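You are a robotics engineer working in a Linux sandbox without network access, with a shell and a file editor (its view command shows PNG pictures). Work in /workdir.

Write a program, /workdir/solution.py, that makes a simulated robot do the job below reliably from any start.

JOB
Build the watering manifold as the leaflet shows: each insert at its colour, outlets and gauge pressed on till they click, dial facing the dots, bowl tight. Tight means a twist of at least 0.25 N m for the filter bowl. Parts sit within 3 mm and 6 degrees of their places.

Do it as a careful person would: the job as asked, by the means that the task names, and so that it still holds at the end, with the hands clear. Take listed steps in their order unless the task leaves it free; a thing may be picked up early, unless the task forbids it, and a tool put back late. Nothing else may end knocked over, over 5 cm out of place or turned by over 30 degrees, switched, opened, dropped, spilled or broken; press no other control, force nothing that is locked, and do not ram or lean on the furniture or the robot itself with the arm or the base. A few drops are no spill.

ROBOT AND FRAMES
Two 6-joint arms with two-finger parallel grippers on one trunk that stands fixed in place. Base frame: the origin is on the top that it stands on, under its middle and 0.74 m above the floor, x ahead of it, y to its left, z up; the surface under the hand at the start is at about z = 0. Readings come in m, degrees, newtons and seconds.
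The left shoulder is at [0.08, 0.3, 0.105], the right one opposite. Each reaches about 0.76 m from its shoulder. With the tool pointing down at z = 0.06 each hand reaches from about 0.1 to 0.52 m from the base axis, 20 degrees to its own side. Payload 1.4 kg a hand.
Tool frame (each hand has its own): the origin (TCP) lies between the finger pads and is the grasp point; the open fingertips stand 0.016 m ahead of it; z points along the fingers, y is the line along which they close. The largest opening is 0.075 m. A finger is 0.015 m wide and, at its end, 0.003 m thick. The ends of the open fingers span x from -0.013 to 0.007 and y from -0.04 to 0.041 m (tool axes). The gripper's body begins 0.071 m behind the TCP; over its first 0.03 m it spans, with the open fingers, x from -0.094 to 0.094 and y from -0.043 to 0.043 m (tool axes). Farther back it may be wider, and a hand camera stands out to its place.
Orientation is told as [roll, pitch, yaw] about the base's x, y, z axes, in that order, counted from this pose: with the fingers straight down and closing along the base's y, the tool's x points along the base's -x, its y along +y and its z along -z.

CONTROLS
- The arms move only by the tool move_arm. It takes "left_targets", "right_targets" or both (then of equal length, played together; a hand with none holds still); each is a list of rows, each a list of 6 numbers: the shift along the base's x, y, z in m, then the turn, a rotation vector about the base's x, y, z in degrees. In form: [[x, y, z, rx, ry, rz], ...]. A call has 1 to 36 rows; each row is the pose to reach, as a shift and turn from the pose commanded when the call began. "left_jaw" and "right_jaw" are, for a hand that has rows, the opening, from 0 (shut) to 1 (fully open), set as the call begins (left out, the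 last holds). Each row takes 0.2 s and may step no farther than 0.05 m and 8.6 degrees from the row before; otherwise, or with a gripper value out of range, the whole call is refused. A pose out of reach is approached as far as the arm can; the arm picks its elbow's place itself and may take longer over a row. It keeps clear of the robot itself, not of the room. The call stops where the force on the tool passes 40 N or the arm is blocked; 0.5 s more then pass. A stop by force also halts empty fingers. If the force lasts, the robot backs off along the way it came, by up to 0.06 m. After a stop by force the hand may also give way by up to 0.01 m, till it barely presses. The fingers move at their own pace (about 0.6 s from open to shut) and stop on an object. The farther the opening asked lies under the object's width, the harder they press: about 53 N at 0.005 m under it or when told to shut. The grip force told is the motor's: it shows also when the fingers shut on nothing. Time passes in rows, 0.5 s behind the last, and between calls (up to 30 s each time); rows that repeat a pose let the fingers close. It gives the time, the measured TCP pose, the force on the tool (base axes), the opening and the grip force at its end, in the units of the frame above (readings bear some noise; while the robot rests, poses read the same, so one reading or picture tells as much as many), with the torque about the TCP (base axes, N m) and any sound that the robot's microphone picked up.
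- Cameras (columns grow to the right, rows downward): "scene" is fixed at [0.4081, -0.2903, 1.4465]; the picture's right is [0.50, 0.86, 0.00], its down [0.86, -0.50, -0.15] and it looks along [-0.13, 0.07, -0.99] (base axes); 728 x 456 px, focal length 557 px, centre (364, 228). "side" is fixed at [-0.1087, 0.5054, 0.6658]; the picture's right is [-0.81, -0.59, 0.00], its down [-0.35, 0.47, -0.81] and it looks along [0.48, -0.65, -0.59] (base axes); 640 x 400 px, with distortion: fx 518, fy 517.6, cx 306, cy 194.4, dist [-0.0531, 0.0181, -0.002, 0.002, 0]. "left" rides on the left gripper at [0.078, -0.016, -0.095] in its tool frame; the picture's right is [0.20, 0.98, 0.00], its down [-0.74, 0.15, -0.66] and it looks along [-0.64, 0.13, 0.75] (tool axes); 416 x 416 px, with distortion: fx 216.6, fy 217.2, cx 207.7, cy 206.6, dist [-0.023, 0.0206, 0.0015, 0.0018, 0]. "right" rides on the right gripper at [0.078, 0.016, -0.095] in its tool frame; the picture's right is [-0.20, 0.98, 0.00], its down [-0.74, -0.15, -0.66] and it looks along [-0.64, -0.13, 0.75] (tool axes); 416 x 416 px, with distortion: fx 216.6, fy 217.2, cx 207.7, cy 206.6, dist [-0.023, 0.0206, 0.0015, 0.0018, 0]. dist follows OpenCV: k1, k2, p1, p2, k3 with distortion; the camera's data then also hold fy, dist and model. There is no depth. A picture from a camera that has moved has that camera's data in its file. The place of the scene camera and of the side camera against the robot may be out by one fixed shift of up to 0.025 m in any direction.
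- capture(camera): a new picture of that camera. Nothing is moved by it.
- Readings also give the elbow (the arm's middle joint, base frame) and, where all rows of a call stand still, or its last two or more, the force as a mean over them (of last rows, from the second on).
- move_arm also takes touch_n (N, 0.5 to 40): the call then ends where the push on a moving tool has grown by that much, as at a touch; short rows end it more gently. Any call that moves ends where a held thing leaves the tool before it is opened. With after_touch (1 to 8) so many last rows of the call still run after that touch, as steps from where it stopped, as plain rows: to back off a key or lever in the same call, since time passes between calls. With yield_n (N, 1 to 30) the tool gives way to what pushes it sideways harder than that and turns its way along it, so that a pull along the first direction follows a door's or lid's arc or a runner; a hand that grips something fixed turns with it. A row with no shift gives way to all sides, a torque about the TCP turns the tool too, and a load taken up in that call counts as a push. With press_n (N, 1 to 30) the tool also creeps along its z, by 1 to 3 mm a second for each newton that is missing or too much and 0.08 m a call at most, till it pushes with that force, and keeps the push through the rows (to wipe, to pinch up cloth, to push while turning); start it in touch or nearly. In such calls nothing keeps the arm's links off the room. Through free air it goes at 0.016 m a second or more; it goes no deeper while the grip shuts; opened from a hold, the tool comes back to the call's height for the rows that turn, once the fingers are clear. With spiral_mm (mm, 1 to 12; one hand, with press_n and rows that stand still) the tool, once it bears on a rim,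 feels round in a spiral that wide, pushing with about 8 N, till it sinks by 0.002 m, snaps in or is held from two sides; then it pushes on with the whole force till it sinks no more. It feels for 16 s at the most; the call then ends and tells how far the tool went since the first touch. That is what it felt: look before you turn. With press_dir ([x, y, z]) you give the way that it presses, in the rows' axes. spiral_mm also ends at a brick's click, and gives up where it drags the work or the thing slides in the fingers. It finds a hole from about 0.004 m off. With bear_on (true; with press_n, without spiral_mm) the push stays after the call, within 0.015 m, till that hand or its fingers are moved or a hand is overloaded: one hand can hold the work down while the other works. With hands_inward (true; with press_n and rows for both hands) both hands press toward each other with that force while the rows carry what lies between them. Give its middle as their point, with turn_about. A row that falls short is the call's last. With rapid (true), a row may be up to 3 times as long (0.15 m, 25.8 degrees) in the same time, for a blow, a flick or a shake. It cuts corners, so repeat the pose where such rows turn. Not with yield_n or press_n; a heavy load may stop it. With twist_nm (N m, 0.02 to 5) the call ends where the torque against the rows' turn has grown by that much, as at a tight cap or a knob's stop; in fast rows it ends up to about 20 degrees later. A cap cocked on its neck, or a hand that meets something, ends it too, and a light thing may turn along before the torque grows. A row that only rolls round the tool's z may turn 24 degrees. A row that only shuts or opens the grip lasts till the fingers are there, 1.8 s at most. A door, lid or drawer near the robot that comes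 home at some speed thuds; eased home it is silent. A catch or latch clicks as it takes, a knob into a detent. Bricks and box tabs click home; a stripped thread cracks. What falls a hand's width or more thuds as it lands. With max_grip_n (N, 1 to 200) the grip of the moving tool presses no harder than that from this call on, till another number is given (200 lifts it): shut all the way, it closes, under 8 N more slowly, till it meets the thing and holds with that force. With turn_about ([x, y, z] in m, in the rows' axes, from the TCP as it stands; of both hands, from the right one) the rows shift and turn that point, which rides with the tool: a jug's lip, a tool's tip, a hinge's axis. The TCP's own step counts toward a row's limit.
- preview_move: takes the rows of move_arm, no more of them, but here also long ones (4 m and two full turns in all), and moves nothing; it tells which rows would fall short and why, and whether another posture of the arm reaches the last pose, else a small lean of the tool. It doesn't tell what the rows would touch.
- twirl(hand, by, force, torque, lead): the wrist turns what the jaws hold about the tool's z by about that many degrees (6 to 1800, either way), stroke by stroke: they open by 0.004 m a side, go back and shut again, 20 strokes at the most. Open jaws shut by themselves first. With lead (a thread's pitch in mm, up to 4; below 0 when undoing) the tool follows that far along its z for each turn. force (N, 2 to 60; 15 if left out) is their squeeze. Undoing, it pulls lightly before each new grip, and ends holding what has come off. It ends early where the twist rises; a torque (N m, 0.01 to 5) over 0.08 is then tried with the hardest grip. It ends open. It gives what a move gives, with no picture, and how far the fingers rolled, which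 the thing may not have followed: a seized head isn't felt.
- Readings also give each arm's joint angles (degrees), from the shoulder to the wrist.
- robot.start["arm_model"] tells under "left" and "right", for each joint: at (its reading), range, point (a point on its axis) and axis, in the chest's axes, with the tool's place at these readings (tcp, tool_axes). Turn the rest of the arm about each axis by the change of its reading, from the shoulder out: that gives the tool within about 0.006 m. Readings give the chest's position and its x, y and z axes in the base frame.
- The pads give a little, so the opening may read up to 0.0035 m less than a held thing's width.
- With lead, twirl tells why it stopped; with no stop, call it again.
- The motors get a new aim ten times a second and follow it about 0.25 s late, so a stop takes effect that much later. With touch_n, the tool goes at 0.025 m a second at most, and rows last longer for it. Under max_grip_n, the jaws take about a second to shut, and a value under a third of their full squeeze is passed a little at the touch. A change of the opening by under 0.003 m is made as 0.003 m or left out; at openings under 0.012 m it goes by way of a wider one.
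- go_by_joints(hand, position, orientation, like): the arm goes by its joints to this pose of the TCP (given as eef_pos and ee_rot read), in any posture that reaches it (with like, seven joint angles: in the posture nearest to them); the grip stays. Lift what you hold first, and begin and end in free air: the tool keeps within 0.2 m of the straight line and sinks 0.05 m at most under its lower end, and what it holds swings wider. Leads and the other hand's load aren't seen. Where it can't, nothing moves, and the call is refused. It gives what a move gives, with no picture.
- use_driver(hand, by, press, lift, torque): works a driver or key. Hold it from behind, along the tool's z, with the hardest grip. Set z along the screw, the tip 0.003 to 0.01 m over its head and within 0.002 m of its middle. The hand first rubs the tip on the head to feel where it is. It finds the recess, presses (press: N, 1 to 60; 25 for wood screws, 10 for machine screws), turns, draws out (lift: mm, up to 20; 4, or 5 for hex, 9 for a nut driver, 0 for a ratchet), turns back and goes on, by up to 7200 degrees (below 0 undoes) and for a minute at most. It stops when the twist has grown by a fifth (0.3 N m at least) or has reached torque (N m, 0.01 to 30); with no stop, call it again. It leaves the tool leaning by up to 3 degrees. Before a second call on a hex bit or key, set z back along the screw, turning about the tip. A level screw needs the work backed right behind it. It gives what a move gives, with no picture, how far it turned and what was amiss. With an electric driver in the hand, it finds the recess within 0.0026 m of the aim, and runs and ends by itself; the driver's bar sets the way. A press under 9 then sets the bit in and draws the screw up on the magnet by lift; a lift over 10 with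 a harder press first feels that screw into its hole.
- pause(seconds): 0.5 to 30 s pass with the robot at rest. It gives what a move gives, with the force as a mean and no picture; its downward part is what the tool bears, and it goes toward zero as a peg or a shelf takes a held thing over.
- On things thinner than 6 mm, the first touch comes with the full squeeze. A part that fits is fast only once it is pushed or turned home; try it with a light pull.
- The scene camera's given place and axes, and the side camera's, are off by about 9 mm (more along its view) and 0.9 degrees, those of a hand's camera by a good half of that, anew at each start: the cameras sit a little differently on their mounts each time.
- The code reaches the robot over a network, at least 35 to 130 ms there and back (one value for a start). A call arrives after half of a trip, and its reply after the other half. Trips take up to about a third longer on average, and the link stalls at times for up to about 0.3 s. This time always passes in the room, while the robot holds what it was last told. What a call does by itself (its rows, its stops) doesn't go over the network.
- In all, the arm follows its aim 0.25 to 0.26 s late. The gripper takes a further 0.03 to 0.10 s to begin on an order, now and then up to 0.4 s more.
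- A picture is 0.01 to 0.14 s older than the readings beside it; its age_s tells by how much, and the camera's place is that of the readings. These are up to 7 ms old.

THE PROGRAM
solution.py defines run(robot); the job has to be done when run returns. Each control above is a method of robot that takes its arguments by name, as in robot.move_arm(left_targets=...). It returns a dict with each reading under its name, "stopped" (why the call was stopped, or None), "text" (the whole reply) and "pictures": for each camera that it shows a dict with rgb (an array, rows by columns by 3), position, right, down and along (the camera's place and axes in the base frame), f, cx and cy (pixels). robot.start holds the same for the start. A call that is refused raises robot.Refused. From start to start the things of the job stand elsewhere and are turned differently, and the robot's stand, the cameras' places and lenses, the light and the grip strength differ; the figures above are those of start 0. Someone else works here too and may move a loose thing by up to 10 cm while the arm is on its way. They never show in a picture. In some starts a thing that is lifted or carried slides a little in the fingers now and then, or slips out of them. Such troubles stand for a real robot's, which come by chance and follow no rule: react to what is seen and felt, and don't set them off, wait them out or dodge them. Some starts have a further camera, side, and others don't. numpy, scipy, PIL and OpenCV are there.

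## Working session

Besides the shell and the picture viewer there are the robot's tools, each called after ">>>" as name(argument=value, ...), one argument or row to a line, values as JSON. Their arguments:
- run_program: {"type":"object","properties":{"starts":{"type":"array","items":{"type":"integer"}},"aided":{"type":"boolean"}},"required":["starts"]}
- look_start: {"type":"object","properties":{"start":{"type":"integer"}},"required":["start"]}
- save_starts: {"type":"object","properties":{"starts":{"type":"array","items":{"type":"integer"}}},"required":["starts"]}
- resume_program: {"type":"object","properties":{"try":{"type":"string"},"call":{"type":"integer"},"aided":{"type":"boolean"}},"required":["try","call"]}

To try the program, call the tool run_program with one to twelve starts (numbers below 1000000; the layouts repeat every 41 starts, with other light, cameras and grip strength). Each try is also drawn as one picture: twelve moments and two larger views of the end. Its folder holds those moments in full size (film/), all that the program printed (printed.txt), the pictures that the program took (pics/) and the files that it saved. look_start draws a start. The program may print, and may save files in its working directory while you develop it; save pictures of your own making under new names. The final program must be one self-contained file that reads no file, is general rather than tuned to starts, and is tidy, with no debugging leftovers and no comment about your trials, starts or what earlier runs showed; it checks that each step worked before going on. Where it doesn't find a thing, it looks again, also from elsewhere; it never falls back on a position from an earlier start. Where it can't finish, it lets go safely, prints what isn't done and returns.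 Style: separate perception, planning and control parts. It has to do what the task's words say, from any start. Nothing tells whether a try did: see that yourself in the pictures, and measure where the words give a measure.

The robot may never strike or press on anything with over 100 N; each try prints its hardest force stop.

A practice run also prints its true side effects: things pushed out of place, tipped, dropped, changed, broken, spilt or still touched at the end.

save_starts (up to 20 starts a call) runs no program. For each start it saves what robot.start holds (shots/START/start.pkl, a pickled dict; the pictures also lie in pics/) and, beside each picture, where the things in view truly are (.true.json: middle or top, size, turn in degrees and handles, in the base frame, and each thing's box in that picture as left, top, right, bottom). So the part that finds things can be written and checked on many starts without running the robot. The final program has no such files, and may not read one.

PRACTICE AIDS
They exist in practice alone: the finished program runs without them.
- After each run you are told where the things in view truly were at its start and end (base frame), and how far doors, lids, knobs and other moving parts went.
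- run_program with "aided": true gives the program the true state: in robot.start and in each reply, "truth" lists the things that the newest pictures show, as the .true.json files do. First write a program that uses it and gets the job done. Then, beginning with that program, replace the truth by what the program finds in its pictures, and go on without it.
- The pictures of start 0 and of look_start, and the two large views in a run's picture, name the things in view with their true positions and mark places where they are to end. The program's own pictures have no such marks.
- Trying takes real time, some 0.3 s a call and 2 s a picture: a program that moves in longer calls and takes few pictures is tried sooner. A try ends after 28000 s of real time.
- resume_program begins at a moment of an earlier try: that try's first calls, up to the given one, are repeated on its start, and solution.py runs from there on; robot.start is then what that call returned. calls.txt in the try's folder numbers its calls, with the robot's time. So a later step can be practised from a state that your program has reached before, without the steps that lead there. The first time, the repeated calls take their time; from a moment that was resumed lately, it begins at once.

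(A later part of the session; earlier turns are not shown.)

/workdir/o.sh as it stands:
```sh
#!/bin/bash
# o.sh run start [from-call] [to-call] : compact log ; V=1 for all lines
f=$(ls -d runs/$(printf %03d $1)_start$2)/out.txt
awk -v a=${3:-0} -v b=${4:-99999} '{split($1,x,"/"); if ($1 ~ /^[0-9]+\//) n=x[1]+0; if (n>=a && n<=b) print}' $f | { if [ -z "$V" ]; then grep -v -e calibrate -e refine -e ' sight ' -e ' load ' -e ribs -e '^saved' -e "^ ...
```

>>> run_program(
  starts=[0,14,19,25,36,22,37,5,26,3,7,30],
  aided=true,
)

```text
start 0: the program ran to its end; ended at 1270 s after 942 calls; force stops 0; side effects: none; picture: runs/029_start0/film.png
truly, at the start (base frame, m): blue flow insert middle [0.432, -0.365, 0.02], turned -90.0 degrees; yellow flow insert middle [0.518, -0.254, 0.014], turned 13.0 degrees; red flow insert middle [0.453, -0.489, 0.014], turned 77.0 degrees; white flow insert middle [0.432, -0.323, 0.02], turned -90.0 degrees; green flow insert middle [0.403, -0.165, 0.014], turned 73.0 degrees; filter screen middle [0.502, -0.349, 0.035], turned 130.0 degrees; seal ring middle [0.202, 0.08, 0.011], turned -89.0 degrees; barbed outlet middle [0.233, -0.508, 0.015], turned -166.0 degrees; barbed outlet middle [0.224, -0.609, 0.015], turned 95.0 degrees; barbed outlet middle [0.359, -0.513, 0.027], turned -76.0 degrees; barbed outlet middle [0.307, -0.606, 0.015], turned -39.0 degrees; barbed outlet middle [0.566, -0.497, 0.015], turned 163.0 degrees; filter bowl middle [0.499, -0.01, 0.025], turned -72.0 degrees; pressure gauge middle [0.577, -0.207, 0.017], turned 86.0 degrees; tool case middle [0.47, 0.32, 0.058], turned 179.0 degrees; insert strip middle [0.432, -0.323, 0.009], turned -90.0 degrees
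truly, at the end (base frame, m): blue flow insert middle [0.342, -0.175, 0.058], turned 5.0 degrees; yellow flow insert middle [0.342, -0.225, 0.058], turned 14.0 degrees; red flow insert middle [0.342, -0.275, 0.058], turned 116.0 degrees; white flow insert middle [0.342, -0.325, 0.058], turned -134.0 degrees; green flow insert middle [0.343, -0.375, 0.058], turned 41.0 degrees; filter screen middle [0.342, -0.055, 0.077], turned -164.0 degrees; seal ring middle [0.342, -0.055, 0.045], turned -91.0 degrees; barbed outlet middle [0.342, -0.225, 0.069], turned -120.0 degrees; barbed outlet middle [0.342, -0.375, 0.069], turned -110.0 degrees; barbed outlet middle [0.342, -0.175, 0.069], turned -10.0 degrees; barbed outlet middle [0.342, -0.275, 0.069], turned -90.0 degrees; barbed outlet middle [0.342, -0.325, 0.069], turned -130.0 degrees; filter bowl middle [0.342, -0.055, 0.087], turned 35.0 degrees; pressure gauge middle [0.342, -0.12, 0.079], turned -91.0 degrees; tool case middle [0.47, 0.32, 0.058], turned 179.0 degrees; ring rest middle [0.202, 0.08, 0.006], turned -89.0 degrees

start 14: the program ran to its end; ended at 3408 s after 2002 calls; force stops 0; side effects: none; picture: runs/029_start14/film.png
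truly, at the start (base frame, m): blue flow insert middle [0.382, 0.254, 0.014], turned -143.0 degrees; yellow flow insert middle [0.297, 0.153, 0.014], turned 105.0 degrees; red flow insert middle [0.579, 0.054, 0.014], turned 66.0 degrees; white flow insert middle [0.458, 0.156, 0.02], turned 1.0 degrees; green flow insert middle [0.416, 0.155, 0.02], turned 1.0 degrees; filter screen middle [0.123, -0.144, 0.035], turned -142.0 degrees; seal ring middle [0.011, 0.122, 0.011], turned 3.0 degrees; barbed outlet middle [0.611, -0.058, 0.015], turned 154.0 degrees; barbed outlet middle [0.726, 0.007, 0.015], turned -100.0 degrees; barbed outlet middle [0.488, -0.036, 0.016], turned -109.0 degrees; barbed outlet middle [0.644, 0.088, 0.015], turned -14.0 degrees; barbed outlet middle [0.627, 0.173, 0.015], turned 130.0 degrees; filter bowl middle [0.144, 0.186, 0.025], turned 33.0 degrees; pressure gauge middle [0.285, 0.214, 0.01], turned -77.0 degrees; leaflet middle [0.401, 0.409, 0.133], turned -1.0 degrees; insert strip middle [0.458, 0.156, 0.009], turned 1.0 degrees
truly, at the end (base frame, m): blue flow insert middle [0.275, 0.042, 0.058], turned 173.0 degrees; yellow flow insert middle [0.325, 0.042, 0.058], turned 114.0 degrees; red flow insert middle [0.375, 0.042, 0.058], turned 95.0 degrees; white flow insert middle [0.425, 0.042, 0.058], turned 19.0 degrees; green flow insert middle [0.475, 0.042, 0.058], turned 9.0 degrees; filter screen middle [0.155, 0.042, 0.077], turned -102.0 degrees; seal ring middle [0.155, 0.042, 0.045], turned 78.0 degrees; barbed outlet middle [0.375, 0.042, 0.069], turned -75.0 degrees; barbed outlet middle [0.475, 0.042, 0.069], turned 45.0 degrees; barbed outlet middle [0.325, 0.042, 0.069], turned -47.0 degrees; barbed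 outlet middle [0.275, 0.042, 0.069], turned 75.0 degrees; barbed outlet middle [0.425, 0.042, 0.069], turned -85.0 degrees; filter bowl middle [0.155, 0.042, 0.087], turned -154.0 degrees; pressure gauge middle [0.227, 0.038, 0.075], turned 26.0 degrees; leaflet middle [0.401, 0.409, 0.133], turned -1.0 degrees; ring rest middle [0.01, 0.122, 0.006], turned 3.0 degrees

start 19: the program ran to its end; ended at 1283 s after 974 calls; force stops 0; side effects: none; picture: runs/029_start19/film.png
truly, at the start (base frame, m): blue flow insert middle [0.525, -0.445, 0.014], turned 25.0 degrees; yellow flow insert middle [0.44, -0.356, 0.02], turned -90.0 degrees; red flow insert middle [0.393, -0.501, 0.014], turned -3.0 degrees; white flow insert middle [0.417, -0.289, 0.014], turned 129.0 degrees; green flow insert middle [0.397, -0.382, 0.014], turned 54.0 degrees; filter screen middle [0.122, -0.193, 0.035], turned 44.0 degrees; seal ring middle [0.357, -0.023, 0.011], turned -105.0 degrees; barbed outlet middle [0.203, -0.579, 0.015], turned 55.0 degrees; barbed outlet middle [0.38, -0.643, 0.015], turned -129.0 degrees; barbed outlet middle [0.359, -0.556, 0.015], turned -124.0 degrees; barbed outlet middle [0.47, -0.584, 0.015], turned -6.0 degrees; barbed outlet middle [0.674, -0.53, 0.015], turned 156.0 degrees; filter bowl middle [0.45, -0.029, 0.025], turned -169.0 degrees; pressure gauge middle [0.515, -0.27, 0.01], turned -26.0 degrees; tool case middle [0.47, 0.22, 0.058], turned 179.0 degrees; insert strip middle [0.44, -0.44, 0.009], turned -90.0 degrees
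truly, at the end (base frame, m): blue flow insert middle [0.342, -0.275, 0.058], turned 42.0 degrees; yellow flow insert middle [0.342, -0.325, 0.058], turned -90.0 degrees; red flow insert middle [0.342, -0.375, 0.058], turned -9.0 degrees; white flow insert middle [0.342, -0.425, 0.058], turned 107.0 degrees; green flow insert middle [0.342, -0.475, 0.058], turned 24.0 degrees; filter screen middle [0.342, -0.155, 0.077], turned 69.0 degrees; seal ring middle [0.343, -0.155, 0.045], turned -135.0 degrees; barbed outlet middle [0.342, -0.275, 0.069], turned -178.0 degrees; barbed outlet middle [0.342, -0.375, 0.069], turned -151.0 degrees; barbed outlet middle [0.342, -0.475, 0.069], turned -134.0 degrees; barbed outlet middle [0.342, -0.425, 0.069], turned -150.0 degrees; barbed outlet middle [0.342, -0.325, 0.069], turned -131.0 degrees; filter bowl middle [0.342, -0.155, 0.087], turned -78.0 degrees; pressure gauge middle [0.342, -0.22, 0.079], turned -89.0 degrees; tool case middle [0.47, 0.22, 0.058], turned 179.0 degrees; insert strip middle [0.44, -0.44, 0.009], turned -90.0 degrees

start 25: the program ran to its end; ended at 1281 s after 997 calls; force stops 0; side effects: none; picture: runs/029_start25/film.png
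truly, at the start (base frame, m): blue flow insert middle [0.44, -0.482, 0.02], turned -90.0 degrees; yellow flow insert middle [0.529, -0.219, 0.014], turned 101.0 degrees; red flow insert middle [0.532, -0.546, 0.014], turned 134.0 degrees; white flow insert middle [0.44, -0.44, 0.02], turned -90.0 degrees; green flow insert middle [0.44, -0.398, 0.02], turned -90.0 degrees; filter screen middle [0.504, -0.444, 0.035], turned -130.0 degrees; seal ring middle [0.336, 0.01, 0.011], turned -69.0 degrees; barbed outlet middle [0.281, -0.582, 0.015], turned 140.0 degrees; barbed outlet middle [0.211, -0.545, 0.027], turned -66.0 degrees; barbed outlet middle [0.371, -0.568, 0.015], turned 117.0 degrees; barbed outlet middle [0.546, -0.63, 0.015], turned 161.0 degrees; barbed outlet middle [0.474, -0.614, 0.015], turned 92.0 degrees; filter bowl middle [0.53, 0.052, 0.025], turned 77.0 degrees; pressure gauge middle [0.515, -0.101, 0.01], turned 39.0 degrees; tool case middle [0.47, 0.22, 0.058], turned 179.0 degrees; insert strip middle [0.44, -0.44, 0.009], turned -90.0 degrees
truly, at the end (base frame, m): blue flow insert middle [0.342, -0.275, 0.058], turned -29.0 degrees; yellow flow insert middle [0.342, -0.325, 0.058], turned 87.0 degrees; red flow insert middle [0.342, -0.375, 0.058], turned 139.0 degrees; white flow insert middle [0.342, -0.425, 0.058], turned -44.0 degrees; green flow insert middle [0.342, -0.475, 0.058], turned -137.0 degrees; filter screen middle [0.342, -0.155, 0.077], turned -82.0 degrees; seal ring middle [0.342, -0.155, 0.045], turned -82.0 degrees; barbed outlet middle [0.342, -0.275, 0.069], turned 125.0 degrees; barbed outlet middle [0.342, -0.475, 0.069], turned -73.0 degrees; barbed outlet middle [0.342, -0.375, 0.069], turned -161.0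 degrees; barbed outlet middle [0.342, -0.325, 0.069], turned -120.0 degrees; barbed outlet middle [0.342, -0.425, 0.069], turned -151.0 degrees; filter bowl middle [0.342, -0.155, 0.087], turned -137.0 degrees; pressure gauge middle [0.342, -0.22, 0.079], turned -91.0 degrees; tool case middle [0.47, 0.22, 0.058], turned 179.0 degrees; insert strip middle [0.44, -0.44, 0.009], turned -90.0 degrees

start 36: the program ran to its end; ended at 1470 s after 1093 calls; force stops 0; side effects: none; picture: runs/029_start36/film.png
truly, at the start (base frame, m): blue flow insert middle [0.484, -0.472, 0.014], turned 27.0 degrees; yellow flow insert middle [0.454, -0.311, 0.014], turned 123.0 degrees; red flow insert middle [0.541, -0.544, 0.014], turned -4.0 degrees; white flow insert middle [0.396, -0.468, 0.014], turned -166.0 degrees; green flow insert middle [0.511, -0.311, 0.014], turned 103.0 degrees; filter screen middle [0.522, -0.263, 0.035], turned 66.0 degrees; seal ring middle [0.24, -0.074, 0.011], turned -89.0 degrees; barbed outlet middle [0.206, -0.619, 0.015], turned -148.0 degrees; barbed outlet middle [0.284, -0.613, 0.015], turned -18.0 degrees; barbed outlet middle [0.348, -0.561, 0.015], turned -86.0 degrees; barbed outlet middle [0.427, -0.649, 0.015], turned 123.0 degrees; barbed outlet middle [0.514, -0.601, 0.015], turned 142.0 degrees; filter bowl middle [0.422, -0.065, 0.025], turned -114.0 degrees; pressure gauge middle [0.5, -0.208, 0.01], turned 63.0 degrees; tool case middle [0.47, 0.22, 0.058], turned 179.0 degrees; insert strip middle [0.428, -0.472, 0.009], turned -90.0 degrees
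truly, at the end (base frame, m): blue flow insert middle [0.342, -0.275, 0.058], turned 48.0 degrees; yellow flow insert middle [0.342, -0.325, 0.058], turned 140.0 degrees; red flow insert middle [0.341, -0.375, 0.06], turned 60.0 degrees; white flow insert middle [0.342, -0.425, 0.058], turned 85.0 degrees; green flow insert middle [0.342, -0.475, 0.058], turned 172.0 degrees; filter screen middle [0.342, -0.155, 0.077], turned 83.0 degrees; seal ring middle [0.342, -0.155, 0.045], turned -107.0 degrees; barbed outlet middle [0.342, -0.325, 0.069], turned -165.0 degrees; barbed outlet middle [0.342, -0.275, 0.069], turned 136.0 degrees; barbed outlet middle [0.342, -0.375, 0.069], turned -146.0 degrees; barbed outlet middle [0.342, -0.425, 0.069], turned -160.0 degrees; barbed outlet middle [0.342, -0.475, 0.069], turned -125.0 degrees; filter bowl middle [0.342, -0.155, 0.087], turned -92.0 degrees; pressure gauge middle [0.342, -0.22, 0.079], turned -90.0 degrees; tool case middle [0.47, 0.22, 0.058], turned 179.0 degrees; insert strip middle [0.428, -0.472, 0.009], turned -90.0 degrees

start 22: the program ran to its end; ended at 1415 s after 1051 calls; force stops 1, the hardest at 40 N; side effects: none; picture: runs/029_start22/film.png
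truly, at the start (base frame, m): blue flow insert middle [0.528, -0.479, 0.014], turned 106.0 degrees; yellow flow insert middle [0.394, -0.328, 0.014], turned -93.0 degrees; red flow insert middle [0.44, -0.524, 0.02], turned -90.0 degrees; white flow insert middle [0.489, -0.323, 0.014], turned 178.0 degrees; green flow insert middle [0.503, -0.356, 0.014], turned -175.0 degrees; filter screen middle [0.166, -0.22, 0.035], turned -112.0 degrees; seal ring middle [0.302, 0.021, 0.011], turned -75.0 degrees; barbed outlet middle [0.251, -0.586, 0.015], turned -96.0 degrees; barbed outlet middle [0.323, -0.662, 0.015], turned -131.0 degrees; barbed outlet middle [0.352, -0.565, 0.015], turned 16.0 degrees; barbed outlet middle [0.54, -0.62, 0.027], turned -81.0 degrees; barbed outlet middle [0.412, -0.653, 0.015], turned -111.0 degrees; filter bowl middle [0.467, 0.009, 0.025], turned -16.0 degrees; pressure gauge middle [0.517, -0.258, 0.01], turned 51.0 degrees; tool case middle [0.47, 0.22, 0.058], turned 179.0 degrees; insert strip middle [0.44, -0.44, 0.009], turned -90.0 degrees
truly, at the end (base frame, m): blue flow insert middle [0.342, -0.275, 0.058], turned 129.0 degrees; yellow flow insert middle [0.342, -0.325, 0.058], turned -84.0 degrees; red flow insert middle [0.342, -0.375, 0.058], turned 24.0 degrees; white flow insert middle [0.342, -0.425, 0.058], turned 81.0 degrees; green flow insert middle [0.342, -0.475, 0.058], turned 160.0 degrees; filter screen middle [0.342, -0.155, 0.077], turned -75.0 degrees; seal ring middle [0.341, -0.155, 0.045], turned -90.0 degrees; barbed outlet middle [0.342, -0.375, 0.069], turned -151.0 degrees; barbed outlet middle [0.342, -0.425, 0.069], turned -151.0 degrees; barbed outlet middle [0.342, -0.325, 0.069],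 turned -90.0 degrees; barbed outlet middle [0.342, -0.275, 0.069], turned -51.0 degrees; barbed outlet middle [0.342, -0.475, 0.069], turned -136.0 degrees; filter bowl middle [0.342, -0.155, 0.087], turned -141.0 degrees; pressure gauge middle [0.342, -0.22, 0.079], turned -87.0 degrees; tool case middle [0.47, 0.22, 0.058], turned 179.0 degrees; insert strip middle [0.44, -0.44, 0.009], turned -90.0 degrees

start 37: the program ran to its end; ended at 1188 s after 906 calls; force stops 0; side effects: none; picture: runs/029_start37/film.png
truly, at the start (base frame, m): blue flow insert middle [0.546, -0.277, 0.014], turned 75.0 degrees; yellow flow insert middle [0.504, -0.236, 0.014], turned 108.0 degrees; red flow insert middle [0.522, -0.407, 0.014], turned -115.0 degrees; white flow insert middle [0.537, -0.314, 0.014], turned -116.0 degrees; green flow insert middle [0.55, -0.218, 0.014], turned -22.0 degrees; filter screen middle [0.267, -0.015, 0.035], turned 37.0 degrees; seal ring middle [0.285, 0.107, 0.011], turned -75.0 degrees; barbed outlet middle [0.254, -0.468, 0.027], turned -67.0 degrees; barbed outlet middle [0.32, -0.565, 0.015], turned -52.0 degrees; barbed outlet middle [0.357, -0.472, 0.015], turned -164.0 degrees; barbed outlet middle [0.494, -0.581, 0.015], turned 2.0 degrees; barbed outlet middle [0.494, -0.51, 0.015], turned 159.0 degrees; filter bowl middle [0.538, 0.083, 0.025], turned -178.0 degrees; pressure gauge middle [0.509, -0.047, 0.01], turned 120.0 degrees; tool case middle [0.47, 0.32, 0.058], turned 179.0 degrees; insert strip middle [0.44, -0.34, 0.009], turned -90.0 degrees
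truly, at the end (base frame, m): blue flow insert middle [0.342, -0.175, 0.058], turned 113.0 degrees; yellow flow insert middle [0.342, -0.225, 0.058], turned 114.0 degrees; red flow insert middle [0.342, -0.275, 0.058], turned -103.0 degrees; white flow insert middle [0.342, -0.325, 0.058], turned -110.0 degrees; green flow insert middle [0.342, -0.375, 0.058], turned -49.0 degrees; filter screen middle [0.342, -0.055, 0.077], turned 32.0 degrees; seal ring middle [0.342, -0.055, 0.045], turned -31.0 degrees; barbed outlet middle [0.342, -0.175, 0.069], turned 5.0 degrees; barbed outlet middle [0.342, -0.225, 0.069], turned -116.0 degrees; barbed outlet middle [0.342, -0.325, 0.069], turned -98.0 degrees; barbed outlet middle [0.342, -0.375, 0.069], turned -136.0 degrees; barbed outlet middle [0.342, -0.275, 0.069], turned -129.0 degrees; filter bowl middle [0.342, -0.055, 0.087], turned -73.0 degrees; pressure gauge middle [0.342, -0.12, 0.079], turned -90.0 degrees; tool case middle [0.47, 0.32, 0.058], turned 179.0 degrees; ring rest middle [0.285, 0.106, 0.006], turned -74.0 degrees

start 5: the program ran to its end; ended at 1194 s after 906 calls; force stops 0; side effects: none; picture: runs/029_start5/film.png
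truly, at the start (base frame, m): blue flow insert middle [0.526, -0.383, 0.014], turned 115.0 degrees; yellow flow insert middle [0.453, -0.2, 0.014], turned 158.0 degrees; red flow insert middle [0.527, -0.473, 0.014], turned -47.0 degrees; white flow insert middle [0.398, -0.337, 0.014], turned 134.0 degrees; green flow insert middle [0.507, -0.329, 0.014], turned -78.0 degrees; filter screen middle [0.235, -0.18, 0.035], turned -35.0 degrees; seal ring middle [0.306, 0.087, 0.011], turned -89.0 degrees; barbed outlet middle [0.208, -0.5, 0.015], turned -61.0 degrees; barbed outlet middle [0.252, -0.613, 0.015], turned 172.0 degrees; barbed outlet middle [0.339, -0.441, 0.027], turned -60.0 degrees; barbed outlet middle [0.309, -0.508, 0.027], turned -67.0 degrees; barbed outlet middle [0.412, -0.482, 0.027], turned -90.0 degrees; filter bowl middle [0.49, 0.116, 0.025], turned 10.0 degrees; pressure gauge middle [0.4, -0.104, 0.034], turned 79.0 degrees; tool case middle [0.47, 0.32, 0.058], turned 179.0 degrees; ring rest middle [0.306, 0.087, 0.006], turned -89.0 degrees
truly, at the end (base frame, m): blue flow insert middle [0.342, -0.175, 0.058], turned 158.0 degrees; yellow flow insert middle [0.342, -0.225, 0.058], turned 163.0 degrees; red flow insert middle [0.342, -0.275, 0.058], turned -21.0 degrees; white flow insert middle [0.342, -0.325, 0.058], turned 134.0 degrees; green flow insert middle [0.342, -0.375, 0.058], turned -7.0 degrees; filter screen middle [0.342, -0.055, 0.077], turned -6.0 degrees; seal ring middle [0.341, -0.055, 0.045], turned -155.0 degrees; barbed outlet middle [0.342, -0.375, 0.069], turned -120.0 degrees; barbed outlet middle [0.342, -0.325, 0.069], turned -79.0 degrees; barbed outlet middle [0.342, -0.175, 0.069], turned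 20.0 degrees; barbed outlet middle [0.342, -0.225, 0.069], turned -100.0 degrees; barbed outlet middle [0.342, -0.275, 0.069], turned -104.0 degrees; filter bowl middle [0.342, -0.055, 0.087], turned -146.0 degrees; pressure gauge middle [0.342, -0.12, 0.079], turned -89.0 degrees; tool case middle [0.47, 0.32, 0.058], turned 179.0 degrees; insert strip middle [0.44, -0.34, 0.009], turned -90.0 degrees

start 26: the program ran to its end; ended at 1196 s after 912 calls; force stops 0; side effects: none; picture: runs/029_start26/film.png
truly, at the start (base frame, m): blue flow insert middle [0.562, -0.31, 0.014], turned -20.0 degrees; yellow flow insert middle [0.481, -0.223, 0.014], turned -19.0 degrees; red flow insert middle [0.382, -0.446, 0.008], turned -86.0 degrees; white flow insert middle [0.395, -0.335, 0.014], turned 137.0 degrees; green flow insert middle [0.553, -0.256, 0.014], turned 1.0 degrees; filter screen middle [0.494, -0.035, 0.035], turned 167.0 degrees; seal ring middle [0.429, 0.006, 0.011], turned -90.0 degrees; barbed outlet middle [0.196, -0.388, 0.015], turned -157.0 degrees; barbed outlet middle [0.243, -0.614, 0.015], turned -109.0 degrees; barbed outlet middle [0.38, -0.532, 0.027], turned -84.0 degrees; barbed outlet middle [0.546, -0.457, 0.015], turned -63.0 degrees; barbed outlet middle [0.47, -0.552, 0.015], turned -33.0 degrees; filter bowl middle [0.474, 0.101, 0.025], turned -76.0 degrees; pressure gauge middle [0.395, -0.152, 0.034], turned 157.0 degrees; tool case middle [0.47, 0.32, 0.058], turned 179.0 degrees; insert strip middle [0.44, -0.34, 0.009], turned -90.0 degrees
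truly, at the end (base frame, m): blue flow insert middle [0.342, -0.175, 0.058], turned -2.0 degrees; yellow flow insert middle [0.342, -0.225, 0.058], turned -108.0 degrees; red flow insert middle [0.341, -0.276, 0.06], turned -147.0 degrees; white flow insert middle [0.342, -0.325, 0.058], turned -175.0 degrees; green flow insert middle [0.342, -0.375, 0.058], turned -22.0 degrees; filter screen middle [0.342, -0.055, 0.077], turned -175.0 degrees; seal ring middle [0.341, -0.055, 0.045], turned 8.0 degrees; barbed outlet middle [0.342, -0.375, 0.069], turned -129.0 degrees; barbed outlet middle [0.342, -0.275, 0.069], turned -88.0 degrees; barbed outlet middle [0.342, -0.175, 0.069], turned -23.0 degrees; barbed outlet middle [0.342, -0.325, 0.069], turned -89.0 degrees; barbed outlet middle [0.342, -0.225, 0.069], turned -90.0 degrees; filter bowl middle [0.342, -0.055, 0.087], turned -65.0 degrees; pressure gauge middle [0.342, -0.12, 0.079], turned -90.0 degrees; tool case middle [0.47, 0.32, 0.058], turned 179.0 degrees; insert strip middle [0.44, -0.34, 0.009], turned -90.0 degrees

start 3: the program ran to its end; ended at 1559 s after 1102 calls; force stops 0; side effects: none; picture: runs/029_start3/film.png
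truly, at the start (base frame, m): blue flow insert middle [0.502, -0.416, 0.014], turned 60.0 degrees; yellow flow insert middle [0.503, -0.263, 0.008], turned 90.0 degrees; red flow insert middle [0.44, -0.424, 0.02], turned -90.0 degrees; white flow insert middle [0.44, -0.34, 0.02], turned -90.0 degrees; green flow insert middle [0.273, -0.189, 0.014], turned 32.0 degrees; filter screen middle [0.414, 0.201, 0.035], turned -65.0 degrees; seal ring middle [0.328, 0.134, 0.011], turned -97.0 degrees; barbed outlet middle [0.193, -0.357, 0.027], turned -62.0 degrees; barbed outlet middle [0.334, -0.519, 0.027], turned -97.0 degrees; barbed outlet middle [0.383, -0.45, 0.015], turned -90.0 degrees; barbed outlet middle [0.566, -0.529, 0.015], turned 100.0 degrees; barbed outlet middle [0.451, -0.542, 0.015], turned -76.0 degrees; filter bowl middle [0.475, 0.053, 0.025], turned -96.0 degrees; pressure gauge middle [0.441, -0.042, 0.01], turned 16.0 degrees; tool case middle [0.47, 0.32, 0.058], turned 179.0 degrees; ring rest middle [0.328, 0.134, 0.006], turned -97.0 degrees
truly, at the end (base frame, m): blue flow insert middle [0.342, -0.175, 0.058], turned 106.0 degrees; yellow flow insert middle [0.341, -0.225, 0.06], turned -20.0 degrees; red flow insert middle [0.342, -0.275, 0.058], turned -70.0 degrees; white flow insert middle [0.342, -0.325, 0.058], turned -84.0 degrees; green flow insert middle [0.342, -0.375, 0.058], turned -68.0 degrees; seal ring middle [0.342, -0.054, 0.045], turned 143.0 degrees; barbed outlet middle [0.342, -0.175, 0.069], turned 41.0 degrees; barbed outlet middle [0.342, -0.325, 0.069], turned -138.0 degrees; barbed outlet middle [0.342, -0.275, 0.069], turned 128.0 degrees; barbed outlet middle [0.342, -0.375, 0.069], turned -133.0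 degrees; barbed outlet middle [0.342, -0.225, 0.069], turned -105.0 degrees; filter bowl middle [0.342, -0.055, 0.087], turned -62.0 degrees; pressure gauge middle [0.342, -0.12, 0.079], turned -89.0 degrees; tool case middle [0.47, 0.32, 0.058], turned 179.0 degrees; ring rest middle [0.328, 0.134, 0.006], turned -97.0 degrees; insert strip middle [0.44, -0.34, 0.009], turned -90.0 degrees

start 7: the program ran to its end; ended at 1270 s after 983 calls; force stops 0; side effects: none; picture: runs/029_start7/film.png
truly, at the start (base frame, m): blue flow insert middle [0.511, -0.357, 0.008], turned 89.0 degrees; yellow flow insert middle [0.401, -0.239, 0.014], turned 31.0 degrees; red flow insert middle [0.454, -0.414, 0.02], turned -87.0 degrees; white flow insert middle [0.561, -0.363, 0.014], turned -21.0 degrees; green flow insert middle [0.453, -0.182, 0.014], turned 94.0 degrees; filter screen middle [0.161, -0.209, 0.035], turned -97.0 degrees; seal ring middle [0.239, -0.008, 0.011], turned -85.0 degrees; barbed outlet middle [0.276, -0.53, 0.015], turned 9.0 degrees; barbed outlet middle [0.317, -0.637, 0.015], turned -87.0 degrees; barbed outlet middle [0.346, -0.489, 0.027], turned -73.0 degrees; barbed outlet middle [0.425, -0.572, 0.015], turned 170.0 degrees; barbed outlet middle [0.521, -0.499, 0.015], turned -77.0 degrees; filter bowl middle [0.538, 0.094, 0.025], turned -151.0 degrees; pressure gauge middle [0.536, -0.214, 0.01], turned -70.0 degrees; tool case middle [0.47, 0.32, 0.058], turned 179.0 degrees; coiled garden hose middle [0.46, -0.72, 0.032], turned -90.0 degrees
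truly, at the end (base frame, m): blue flow insert middle [0.342, -0.175, 0.06], turned 49.0 degrees; yellow flow insert middle [0.342, -0.225, 0.058], turned 45.0 degrees; red flow insert middle [0.342, -0.275, 0.058], turned -61.0 degrees; white flow insert middle [0.342, -0.325, 0.058], turned -129.0 degrees; green flow insert middle [0.342, -0.375, 0.058], turned 84.0 degrees; filter screen middle [0.342, -0.055, 0.077], turned -52.0 degrees; seal ring middle [0.342, -0.055, 0.045], turned -117.0 degrees; barbed outlet middle [0.342, -0.225, 0.069], turned -119.0 degrees; barbed outlet middle [0.342, -0.275, 0.069], turned -89.0 degrees; barbed outlet middle [0.342, -0.175, 0.069], turned -22.0 degrees; barbed outlet middle [0.342, -0.375, 0.069], turned -108.0 degrees; barbed outlet middle [0.342, -0.325, 0.069], turned -90.0 degrees; filter bowl middle [0.342, -0.055, 0.087], turned 135.0 degrees; pressure gauge middle [0.342, -0.12, 0.079], turned -90.0 degrees; tool case middle [0.47, 0.32, 0.058], turned 179.0 degrees; insert strip middle [0.45, -0.331, 0.009], turned -86.0 degrees

start 30: the program ran to its end; ended at 1247 s after 936 calls; force stops 0; side effects: none; picture: runs/029_start30/film.png
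truly, at the start (base frame, m): blue flow insert middle [0.357, -0.528, 0.009], turned -29.0 degrees; yellow flow insert middle [0.441, -0.331, 0.014], turned -149.0 degrees; red flow insert middle [0.345, -0.554, 0.014], turned -65.0 degrees; white flow insert middle [0.502, -0.498, 0.014], turned -129.0 degrees; green flow insert middle [0.343, -0.435, 0.014], turned -8.0 degrees; filter screen middle [0.156, -0.236, 0.035], turned -15.0 degrees; seal ring middle [0.151, -0.039, 0.011], turned -69.0 degrees; barbed outlet middle [0.214, -0.543, 0.015], turned -5.0 degrees; barbed outlet middle [0.105, -0.563, 0.015], turned 170.0 degrees; barbed outlet middle [0.289, -0.56, 0.027], turned -70.0 degrees; barbed outlet middle [0.216, -0.672, 0.015], turned 116.0 degrees; barbed outlet middle [0.497, -0.562, 0.015], turned 32.0 degrees; filter bowl middle [0.552, 0.006, 0.025], turned 129.0 degrees; pressure gauge middle [0.416, -0.14, 0.01], turned -153.0 degrees; tool case middle [0.42, 0.22, 0.058], turned 179.0 degrees; insert strip middle [0.39, -0.44, 0.009], turned -90.0 degrees
truly, at the end (base frame, m): blue flow insert middle [0.292, -0.275, 0.058], turned 122.0 degrees; yellow flow insert middle [0.292, -0.325, 0.058], turned -138.0 degrees; red flow insert middle [0.292, -0.375, 0.058], turned -37.0 degrees; white flow insert middle [0.292, -0.425, 0.058], turned -134.0 degrees; green flow insert middle [0.292, -0.475, 0.058], turned -51.0 degrees; filter screen middle [0.292, -0.155, 0.077], turned -54.0 degrees; seal ring middle [0.293, -0.155, 0.045], turned -113.0 degrees; barbed outlet middle [0.292, -0.375, 0.069], turned -150.0 degrees; barbed outlet middle [0.292, -0.425, 0.069], turned 158.0 degrees; barbed outlet middle [0.292, -0.275, 0.069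], turned -20.0 degrees; barbed outlet middle [0.292, -0.475, 0.069], turned -148.0 degrees; barbed outlet middle [0.292, -0.325, 0.069], turned -150.0 degrees; filter bowl middle [0.292, -0.155, 0.087], turned 13.0 degrees; pressure gauge middle [0.292, -0.22, 0.079], turned -89.0 degrees; tool case middle [0.42, 0.22, 0.058], turned 179.0 degrees; insert strip middle [0.392, -0.44, 0.009], turned -89.0 degrees
```

```bash
cd /workdir; grep -a -e SETBACK -e END -e Error -e "Not done" -e built runs/029_*/out.txt | cut -c1-150; ./o.sh 29 26 | sed -n '/===== red/,/===== white/p'; ./o.sh 29 7 | sed -n '/===== blue/,/===== yellow/p'
```

```text
runs/029_start0/out.txt:The manifold is built.
runs/029_start0/out.txt:END 942 1269.9 132.568966458
runs/029_start14/out.txt:957/1363s SETBACK it doesn't go in
runs/029_start14/out.txt:1033/1442s SETBACK it isn't seen in its place
runs/029_start14/out.txt:1090/1549s SETBACK it isn't where it was seen
runs/029_start14/out.txt:1106/1579s SETBACK it isn't where it was seen
runs/029_start14/out.txt:1123/1612s SETBACK it isn't where it was seen
runs/029_start14/out.txt:1190/1747s SETBACK it isn't seen anywhere
runs/029_start14/out.txt:1256/1884s SETBACK it isn't where it was seen
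runs/029_start14/out.txt:1272/1914s SETBACK it isn't where it was seen
runs/029_start14/out.txt:1282/1934s SETBACK it isn't where it was seen
runs/029_start14/out.txt:1349/2073s SETBACK it isn't seen anywhere
runs/029_start14/out.txt:1415/2211s SETBACK it isn't where it was seen
runs/029_start14/out.txt:1431/2241s SETBACK it isn't where it was seen
runs/029_start14/out.txt:1499/2378s SETBACK it isn't seen anywhere
runs/029_start14/out.txt:1565/2519s SETBACK it isn't where it was seen
runs/029_start14/out.txt:1581/2549s SETBACK it isn't where it was seen
runs/029_start14/out.txt:1651/2689s SETBACK it isn't seen anywhere
runs/029_start14/out.txt:1717/2828s SETBACK it isn't where it was seen
runs/029_start14/out.txt:1733/2858s SETBACK it isn't where it was seen
runs/029_start14/out.txt:1802/2997s SETBACK it isn't seen anywhere
runs/029_start14/out.txt:1868/3136s SETBACK it isn't where it was seen
runs/029_start14/out.txt:1939/3274s SETBACK it isn't seen anywhere
runs/029_start14/out.txt:1999/3400s SETBACK it isn't where it was seen
runs/029_start14/out.txt:Not done: gauge
runs/029_start14/out.txt:END 2002 3408.5 447.063934053
runs/029_start19/out.txt:642/848s SETBACK it doesn't go in
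runs/029_start19/out.txt:885/1186s SETBACK it doesn't go in
runs/029_start19/out.txt:904/1203s SETBACK it doesn't go in
runs/029_start19/out.txt:The manifold is built.
runs/029_start19/out.txt:END 974 1282.7 122.591319486
runs/029_start22/out.txt:179/246s SETBACK it isn't where it was seen
runs/029_start22/out.txt:190/271s SETBACK it isn't where it was seen
runs/029_start22/out.txt:205/313s SETBACK it isn't where it was seen
runs/029_start22/out.txt:839/1156s SETBACK it doesn't go in
runs/029_start22/out.txt:896/1218s SETBACK the right arm was stopped in row 1 (right hand): the force on the tool passed its limit at 40 N (the readin
runs/029_start22/out.txt:940/1264s SETBACK it isn't seen in its place
runs/029_start22/out.txt:The manifold is built.
runs/029_start22/out.txt:END 1051 1414.5 148.839410751
runs/029_start25/out.txt:911/1194s SETBACK it doesn't go in
runs/029_start25/out.txt:929/1208s SETBACK it doesn't go in
runs/029_start25/out.txt:The manifold is built.
runs/029_start25/out.txt:END 997 1280.8 138.48369411
runs/029_start26/out.txt:84/135s SETBACK it isn't where it was seen
runs/029_start26/out.txt:205/299s SETBACK it doesn't go in
runs/029_start26/out.txt:The manifold is built.
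runs/029_start26/out.txt:END 912 1196.1 118.525688111
runs/029_start3/out.txt:143/216s SETBACK it doesn't go in
runs/029_start3/out.txt:985/1412s SETBACK it doesn't go in
runs/029_start3/out.txt:1072/1523s SETBACK it doesn't go in
runs/029_start3/out.txt:The manifold is built.
runs/029_start3/out.txt:END 1102 1559.1 156.946485237
runs/029_start30/out.txt:The manifold is built.
runs/029_start30/out.txt:END 936 1247.3 140.003132445
runs/029_start36/out.txt:184/258s SETBACK it doesn't go in
runs/029_start36/out.txt:519/700s SETBACK it doesn't go in
runs/029_start36/out.txt:The manifold is built.
runs/029_start36/out.txt:END 1093 1470.3 165.331275479
runs/029_start37/out.txt:876/1155s SETBACK it doesn't go in
runs/029_start37/out.txt:The manifold is built.
runs/029_start37/out.txt:END 906 1188.0 131.492048052
runs/029_start5/out.txt:584/774s SETBACK it doesn't go in
runs/029_start5/out.txt:599/787s SETBACK it doesn't go in
runs/029_start5/out.txt:The manifold is built.
runs/029_start5/out.txt:END 906 1193.6 99.104969081
runs/029_start7/out.txt:618/801s SETBACK it doesn't go in
runs/029_start7/out.txt:892/1166s SETBACK the right arm fell short
runs/029_start7/out.txt:The manifold is built.
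runs/029_start7/out.txt:END 983 1270.1 109.915910798
159/239s ===== red insert
166/254s cross [382.6 -442.8 8.4] 90 False 0.948 0.984 0.867
166/254s cross [382.6 -442.9 8.3] 90 False 0.949 0.984 0.859
166/254s fetch [382.6 -442.9 8.3] 90 5.85 ((r 46 0)) [-16.3 0 29.2] 30
170/262s pregrasp [0.5 1 0.2 0 0 0.3] 53 0.93
170/262s agreement (2.8433135 1.0671289)
173/265s reached [0 0.] [-0.5 0.7 0.8 0.1 0.2 0.1] [-1 0.6 1.2]
174/266s gripped 15.8
177/269s deliver 4.76 ((r 46 0))
196/289s lowered [-2 3.1 6.4] [-1.6 -0.8 3.]
199/292s push 16 [-1.8 0.7 2.] 0.544 [3.9 1 15.4]
200/294s push 18.7 [-1.9 0.2 -0.1] 0.599 [2.6 1 17.7]
201/295s push 18.7 [-2.7 -1 -0.8] 0.748 [-2.1 -0.6 20.9]
202/296s push 18.7 [-3.2 -1.6 -1.3] 0.798 [-1.3 -1.3 19.8]
205/299s fastened [-2.2 3.1 6.5]
red insert: it doesn't go in
205/299s SETBACK it doesn't go in
206/300s deliver 5.06 ((r 56 0))
225/315s lowered [-0.6 -0.8 2.7] [-4.5 -2.6 5.3]
228/318s push 16 [0.1 -3.4 -5.2] 0.632 [3.7 0.4 14.7]
229/320s push 18.4 [0.4 -3.9 -7.3] 0.873 [0.7 2.7 19.1]
230/321s push 18.4 [0.4 -4.2 -7.7] 0.923 [0.3 1.6 20.6]
231/322s push 18.4 [-0.5 -5.4 -8.9] 1.22 [-0.1 0 21.6]
234/324s fastened [0.3 -0.4 -0.7]
241/334s verify red insert [0.2 0.9 4.2 7.7 4.4 1.8] 40 0.851 ((insert [341 -276 63.] 11 -147))
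241/334s agreement (2.9910607 1.0600367)
244/339s verify red insert [0.2 0.3 1.7 0 0.7 -9.6] 44 0.936 ((insert [341 -276 63.] 11 -147))
244/339s agreement (2.9386647 1.0717391)
244/339s ===== white insert
32/57s ===== blue insert
35/68s dial -0.664 0.0031522883
38/77s cross [501.3 -353.8 8.4] 90 False 0.949 0.966 2.53
38/77s cross [498.2 -350.8 13.8] 40 False 0.593 0.155 1.15
38/77s cross [501.4 -353.8 8.3] 90 False 0.949 0.966 2.5
38/77s fetch [501.4 -353.8 8.3] 90 8.67 ((r -110 90) (r 46 0)) [20.7 0 5.3] 30
42/86s pregrasp [-0.5 -0.9 -0.3 0 0 0.2] 51 0.864
42/86s agreement (2.924436 1.0384283)
47/90s reached [0 0.] [0.5 0.5 1.7 0.1 -0.4 -0.] [-1.6 0.1 0.1]
48/91s gripped 15.3
51/94s deliver 8.47 ((r -112 90) (r 46 0))
60/109s set down [0.3 1 -0.8 0 0.1 -0.] [0 3 -0.1]
62/111s fetch [90 -680 8.5] 90 4.17 ((r 46 0)) [-16.3 0 29.2] 30
66/121s pregrasp [0.6 1.1 -0.1 0 -0.1 0.2] 52 0.945
66/121s agreement (2.6197658 1.0666207)
71/125s reached [0 0.] [0.4 -0.9 0.8 0.1 -0.1 0.3] [-0.7 0 2.3]
72/126s gripped 15.3
75/129s deliver 3.57 ((r 43 0))
87/144s lowered [0.4 1 10.1] [-4.5 0.3 4.3]
90/147s push 16 [-2.8 -2.6 0.8] 1.61 [1.1 0.1 15.2]
91/148s push 18.7 [-3.2 -3 -1.1] 1.7 [1.3 0.1 19.6]
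92/149s push 18.7 [-3.5 -3.2 -1.7] 1.64 [3.3 -1.2 19.6]
93/150s push 18.7 [-3.5 -3.1 -2.5] 1.62 [1 -0.1 18.4]
96/153s fastened [-1.5 -2.2 -0.9]
103/163s verify blue insert [-0.4 -0.1 2.2 0.7 -0.1 -8.5] 47 1 ((insert [342 -175 60.] 1 49))
103/163s agreement (2.7394 1.0732448)
106/167s verify blue insert [0.1 0 1.6 -0.1 -0.9 -5.9] 45 0.957 ((insert [342 -175 60.] 1 49))
106/167s agreement (2.9734414 1.0781357)
106/167s ===== yellow insert
```

```bash
cd /workdir; sed -n 1,217p src/b_models.py
```

```text
# ======================================================================================
# Models: what the things look like and how much room they take
# ======================================================================================

@dataclass
class Piece:
    """A convex piece of one material. A face has a normal and shows only from that side."""
    material: str
    points: np.ndarray
    level: float
    normal: np.ndarray = None


@dataclass
class Solid:
    """A box, or an upright cylinder, for keeping clear of."""
    pose: np.ndarray
    half: np.ndarray
    is_round: bool = False


class Room:
    """The solids that an arm has to keep clear of."""

    def __init__(self, solids):
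        poses = np.array([solid.pose for solid in solids])
        self.axes, self.centres = poses[:, :3, :3], poses[:, :3, 3]
        self.half = np.array([solid.half for solid in solids], float)
        self.is_round = np.array([solid.is_round for solid in solids])
        self.extent = (np.abs(self.axes) @ self.half[..., None])[..., 0]

    def gaps(self, points, margins=0.0, enough=25.0):
        """The least gap between the points and each solid that is near them."""
        low, high = ((points.T - margins).min(1) - enough, (points.T + margins).max(1) + enough)
        near = ((self.centres + self.extent > low) & (self.centres - self.extent < high)).all(1)
        local = np.abs((points - self.centres[near, None]) @ self.axes[near])
        is_round = self.is_round[near]
        local[is_round, :, 0] = np.hypot(local[is_round, :, 0], local[is_round, :, 1])
        local[is_round, :, 1] = -1e3
        beyond = local - self.half[near, None]
        distance = length(np.maximum(beyond, 0)) + np.minimum(beyond.max(2), 0)
        return np.r_[(distance - margins).min(1), enough]


@dataclass
class Shape:
    """Pieces stacked along z, with the foot at z = 0."""
    pieces: list = field(default_factory=list)
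    solids: list = field(default_factory=list)

    def drum(self, material, radius, low, high, bevel=0.0, x=0.0):
        rings = [(radius, low + bevel), (radius, high - bevel)]
        rings += [(radius - bevel, low), (radius - bevel, high)] if bevel else []
        points = np.vstack([circle(r, z, x=x) for r, z in rings])
        self.pieces.append(Piece(material, points, (low + high) / 2))
        half = np.array([radius, radius, (high - low) / 2])
        self.solids.append(Solid(shift(x, 0, (low + high) / 2), half, True))
        return self

    def block(self, material, low, high):
        low, high = np.array(low, float), np.array(high, float)
        self.pieces.append(Piece(material, corners(low, high), (low[2] + high[2]) / 2))
        self.solids.append(Solid(shift(*(low + high) / 2), (high - low) / 2))
        return self

    def face(self, material, points, normal=UP):
        """Paints a flat patch on the piece that was added last."""
        self.pieces.append(Piece(material, points, self.pieces[-1].level, np.array(normal, float)))
        return self

    def points(self):
        return np.vstack([piece.points for piece in self.pieces])

    def middle(self):
        return (self.points.min(0) + self.points.max(0)) / 2


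# ----- The manifold. Its frame lies on the bench under the middle port; x runs from the
# filter head along the ports, and the dots are on the -y side. -----

COLOURS = ("blue", "yellow", "red", "white", "green")
PORT_X = (-100.0, -50.0, 0.0, 50.0, 100.0)
GAUGE_X, HEAD_X = -155.0, -220.2
BOARD_LOW, BOARD_HIGH = (-299.7, -61.7, 0.0), (148.8, 44.6, 12.0)
DOT_Y, DOT_RADIUS = -33.85, 8.93
BODY_HALF, BODY_TOP, HEAD_RADIUS = 18.56, 42.0, 29.6
PORT_TOP, GAUGE_PORT_TOP, NECK_TOP = 55.0, 57.0, 59.5


def board_shape():
    top = BOARD_HIGH[2]
    shape = Shape().block("wood", BOARD_LOW, BOARD_HIGH)
    for colour, x in zip(COLOURS, PORT_X):
        shape.face(colour, circle(DOT_RADIUS, top, x=x, y=DOT_Y))
    shape.block("dark", (-254, -BODY_HALF, top), (120, BODY_HALF, BODY_TOP))
    shape.drum("dark", HEAD_RADIUS, top, BODY_TOP, x=HEAD_X)
    shape.block("brass", (-282, -10, 16), (-254, 10, 37))
    shape.drum("dark", 18.5, BODY_TOP, NECK_TOP, x=HEAD_X)
    shape.drum("brass", 11, BODY_TOP, GAUGE_PORT_TOP, x=GAUGE_X)
    for x in PORT_X:
        shape.drum("dark", 10.5, BODY_TOP, PORT_TOP, x=x)
    return shape


def insert_shape(colour):
    return Shape().drum(colour, 5.2, 0, 12.2, 1.1).drum(colour, 8.5, 12.2, 28, 0.7)


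def gauge_shape():
    """The dial faces -y."""
    shape = Shape().drum("brass", 4.8, 0, 13.3, 0.8).block("brass", (-7, -7, 13.3), (7, 7, 24))
    dial = shift(z=45) @ turn(0, 90)
    shape.pieces.append(Piece("case", place(dial, Shape().drum("case", 21.8, -10, 10, 1.2).points), 45))
    shape.solids.append(Solid(dial, np.array([22.0, 22, 10]), True))
    shape.face("white", place(dial, circle(19.8, 10.4)), (0, -1, 0))
    return shape.face("back", place(dial, circle(21.4, -9.5)), (0, 1, 0))


def leaflet_shape():
    """A sheet that leans back from its lower edge, which runs along x."""
    sheet = turn(0, LEAFLET_SLOPE)
    points = place(sheet, corners((-LEAFLET_HALF, 0, 0), (LEAFLET_HALF, LEAFLET_TALL, 0)))
    solid = Solid(sheet @ shift(0, LEAFLET_TALL / 2, -40), np.array([LEAFLET_HALF, LEAFLET_TALL / 2, 40]))
    return Shape([Piece("white", points, 0)], [solid])


def case_shape():
    shape = Shape().block("paint", (-172, -77, 0), (172, 77, 115))
    shape.solids.append(Solid(shift(z=130), np.array([60.0, 10, 15])))
    return shape


LEAFLET_HALF, LEAFLET_TALL, LEAFLET_SLOPE = 210.0, 300.0, 60.0
BOARD = board_shape()
SHAPES = {
    "board": BOARD,
    **{colour: insert_shape(colour) for colour in COLOURS},
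    "outlet": Shape().drum("glass", 14.75, 0, 34.4, 1.5).drum("dark", 14.9, 34.4, 36.2, 0.5)
                     .drum("dark", 3.2, 36.2, 54, 0.8),
    "ring": Shape().drum("red", 28, 0, 6).face("hollow", circle(20, 6)),
    "screen": Shape().drum("orange", 12, 0, 21).drum("mesh", 11.7, 21, 50).drum("orange", 12, 50, 70),
    "bowl": Shape().drum("blue", 25.5, 0, 18.5).drum("blue", 24.5, 18.5, 69.5).drum("blue", 23, 64, 77, 2.8),
    "gauge": gauge_shape(),
    "rest": Shape().drum("wood", 23, 0, 8).face("wood", circle(16, 11)),
    "strip": Shape().block("wood", (-110, -20, 0), (110, 20, 18)),
    "holder": Shape().block("wood", (-25, -25, 0), (25, 25, 22)),
    "case": case_shape(),
    "leaflet": leaflet_shape(),
    "hose": Shape().drum("dark", 107, 0, 63).face("hollow", circle(80, 32)),
}

STRIP_FLOOR, HOLDER_FLOOR, RING_REST = 6.0, 9.0, 8.0
MAST = np.linspace((0, 0, 0), (-125, 0, 640), 9)
WORK_AREA = np.array([(-620.0, -340), (520, 440)])      # in the board's frame; walls may stand past its high ends
LARGE = ("leaflet", "case", "hose")
PEGS = (*COLOURS, "screen", "gauge")        # parts that go into a hole
PARTS = {**dict.fromkeys(COLOURS, 1), "outlet": 5, "ring": 1, "screen": 1, "bowl": 1, "gauge": 1}


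@dataclass(eq=False)
class Thing:
    kind: str
    pose: np.ndarray
    sunk: bool = False          # its stem is in a hole
    mounted: bool = False
    grain: float = 1.0          # size of a pixel on it when it was last seen
    share: float = 0.0          # of its edges that were found then
    rivals: tuple = ()          # all readings that the picture allowed then

    @property
    def shape(self):
        """What can be seen of it."""
        return Shape(SHAPES[self.kind].pieces[1:], SHAPES[self.kind].solids) if self.sunk else SHAPES[self.kind]

    @property
    def middle(self):
        return place(self.pose, SHAPES[self.kind].middle)

    @property
    def points(self):
        return place(self.pose, SHAPES[self.kind].points)

    @property
    def solids(self):
        return [Solid(self.pose @ solid.pose, solid.half, solid.is_round) for solid in self.shape.solids]


def lying(kind, x, y, yaw, z=0.0, flip=False):
    """A part on its side, with its middle over (x, y) and its top end toward yaw; a gauge dial up, or flipped."""
    shape = SHAPES[kind]
    rise = shape.points[:, 1].max()
    return flat(x, y, yaw, z + rise) @ turn(1, 90) @ turn(2, 90 if flip else -90) @ shift(z=-shape.middle[2])


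# ----- A finger, in the tool frame; its thickness counts outward from the pad. -----

FINGER_TIP, FINGER_FRONT = 16.0, 5.0
FINGER_Z = np.array([16, 14, 10, 0, -10, -20, -30, -40, -47, -62])
FINGER_THICK = np.array([2.6, 3.0, 3.7, 5.49, 7.21, 11.22, 15.44, 19.62, 22.5, 23.0])
FINGER_BACK = np.array([-4.0, -6.4, -11.1, -21.88, -30.59, -39.42, -48.21, -57.0, -75.0, -94.0])
FULL_OPENING = 75.0


def pad_recess(z):
    return -0.54 + 0.06 * (FINGER_TIP - z)


def finger_points(sign, opening, rows):
    """Corners of the stretch of one finger between the given rows of its profile."""
    z, back, thick = FINGER_Z[rows], FINGER_BACK[rows], FINGER_THICK[rows]
    points = np.vstack([np.c_[x + 0 * z, y, z] for x in (FINGER_FRONT, back) for y in (pad_recess(z), thick)])
    points[:, 1] = sign * (points[:, 1] + opening / 2)
    return points
```

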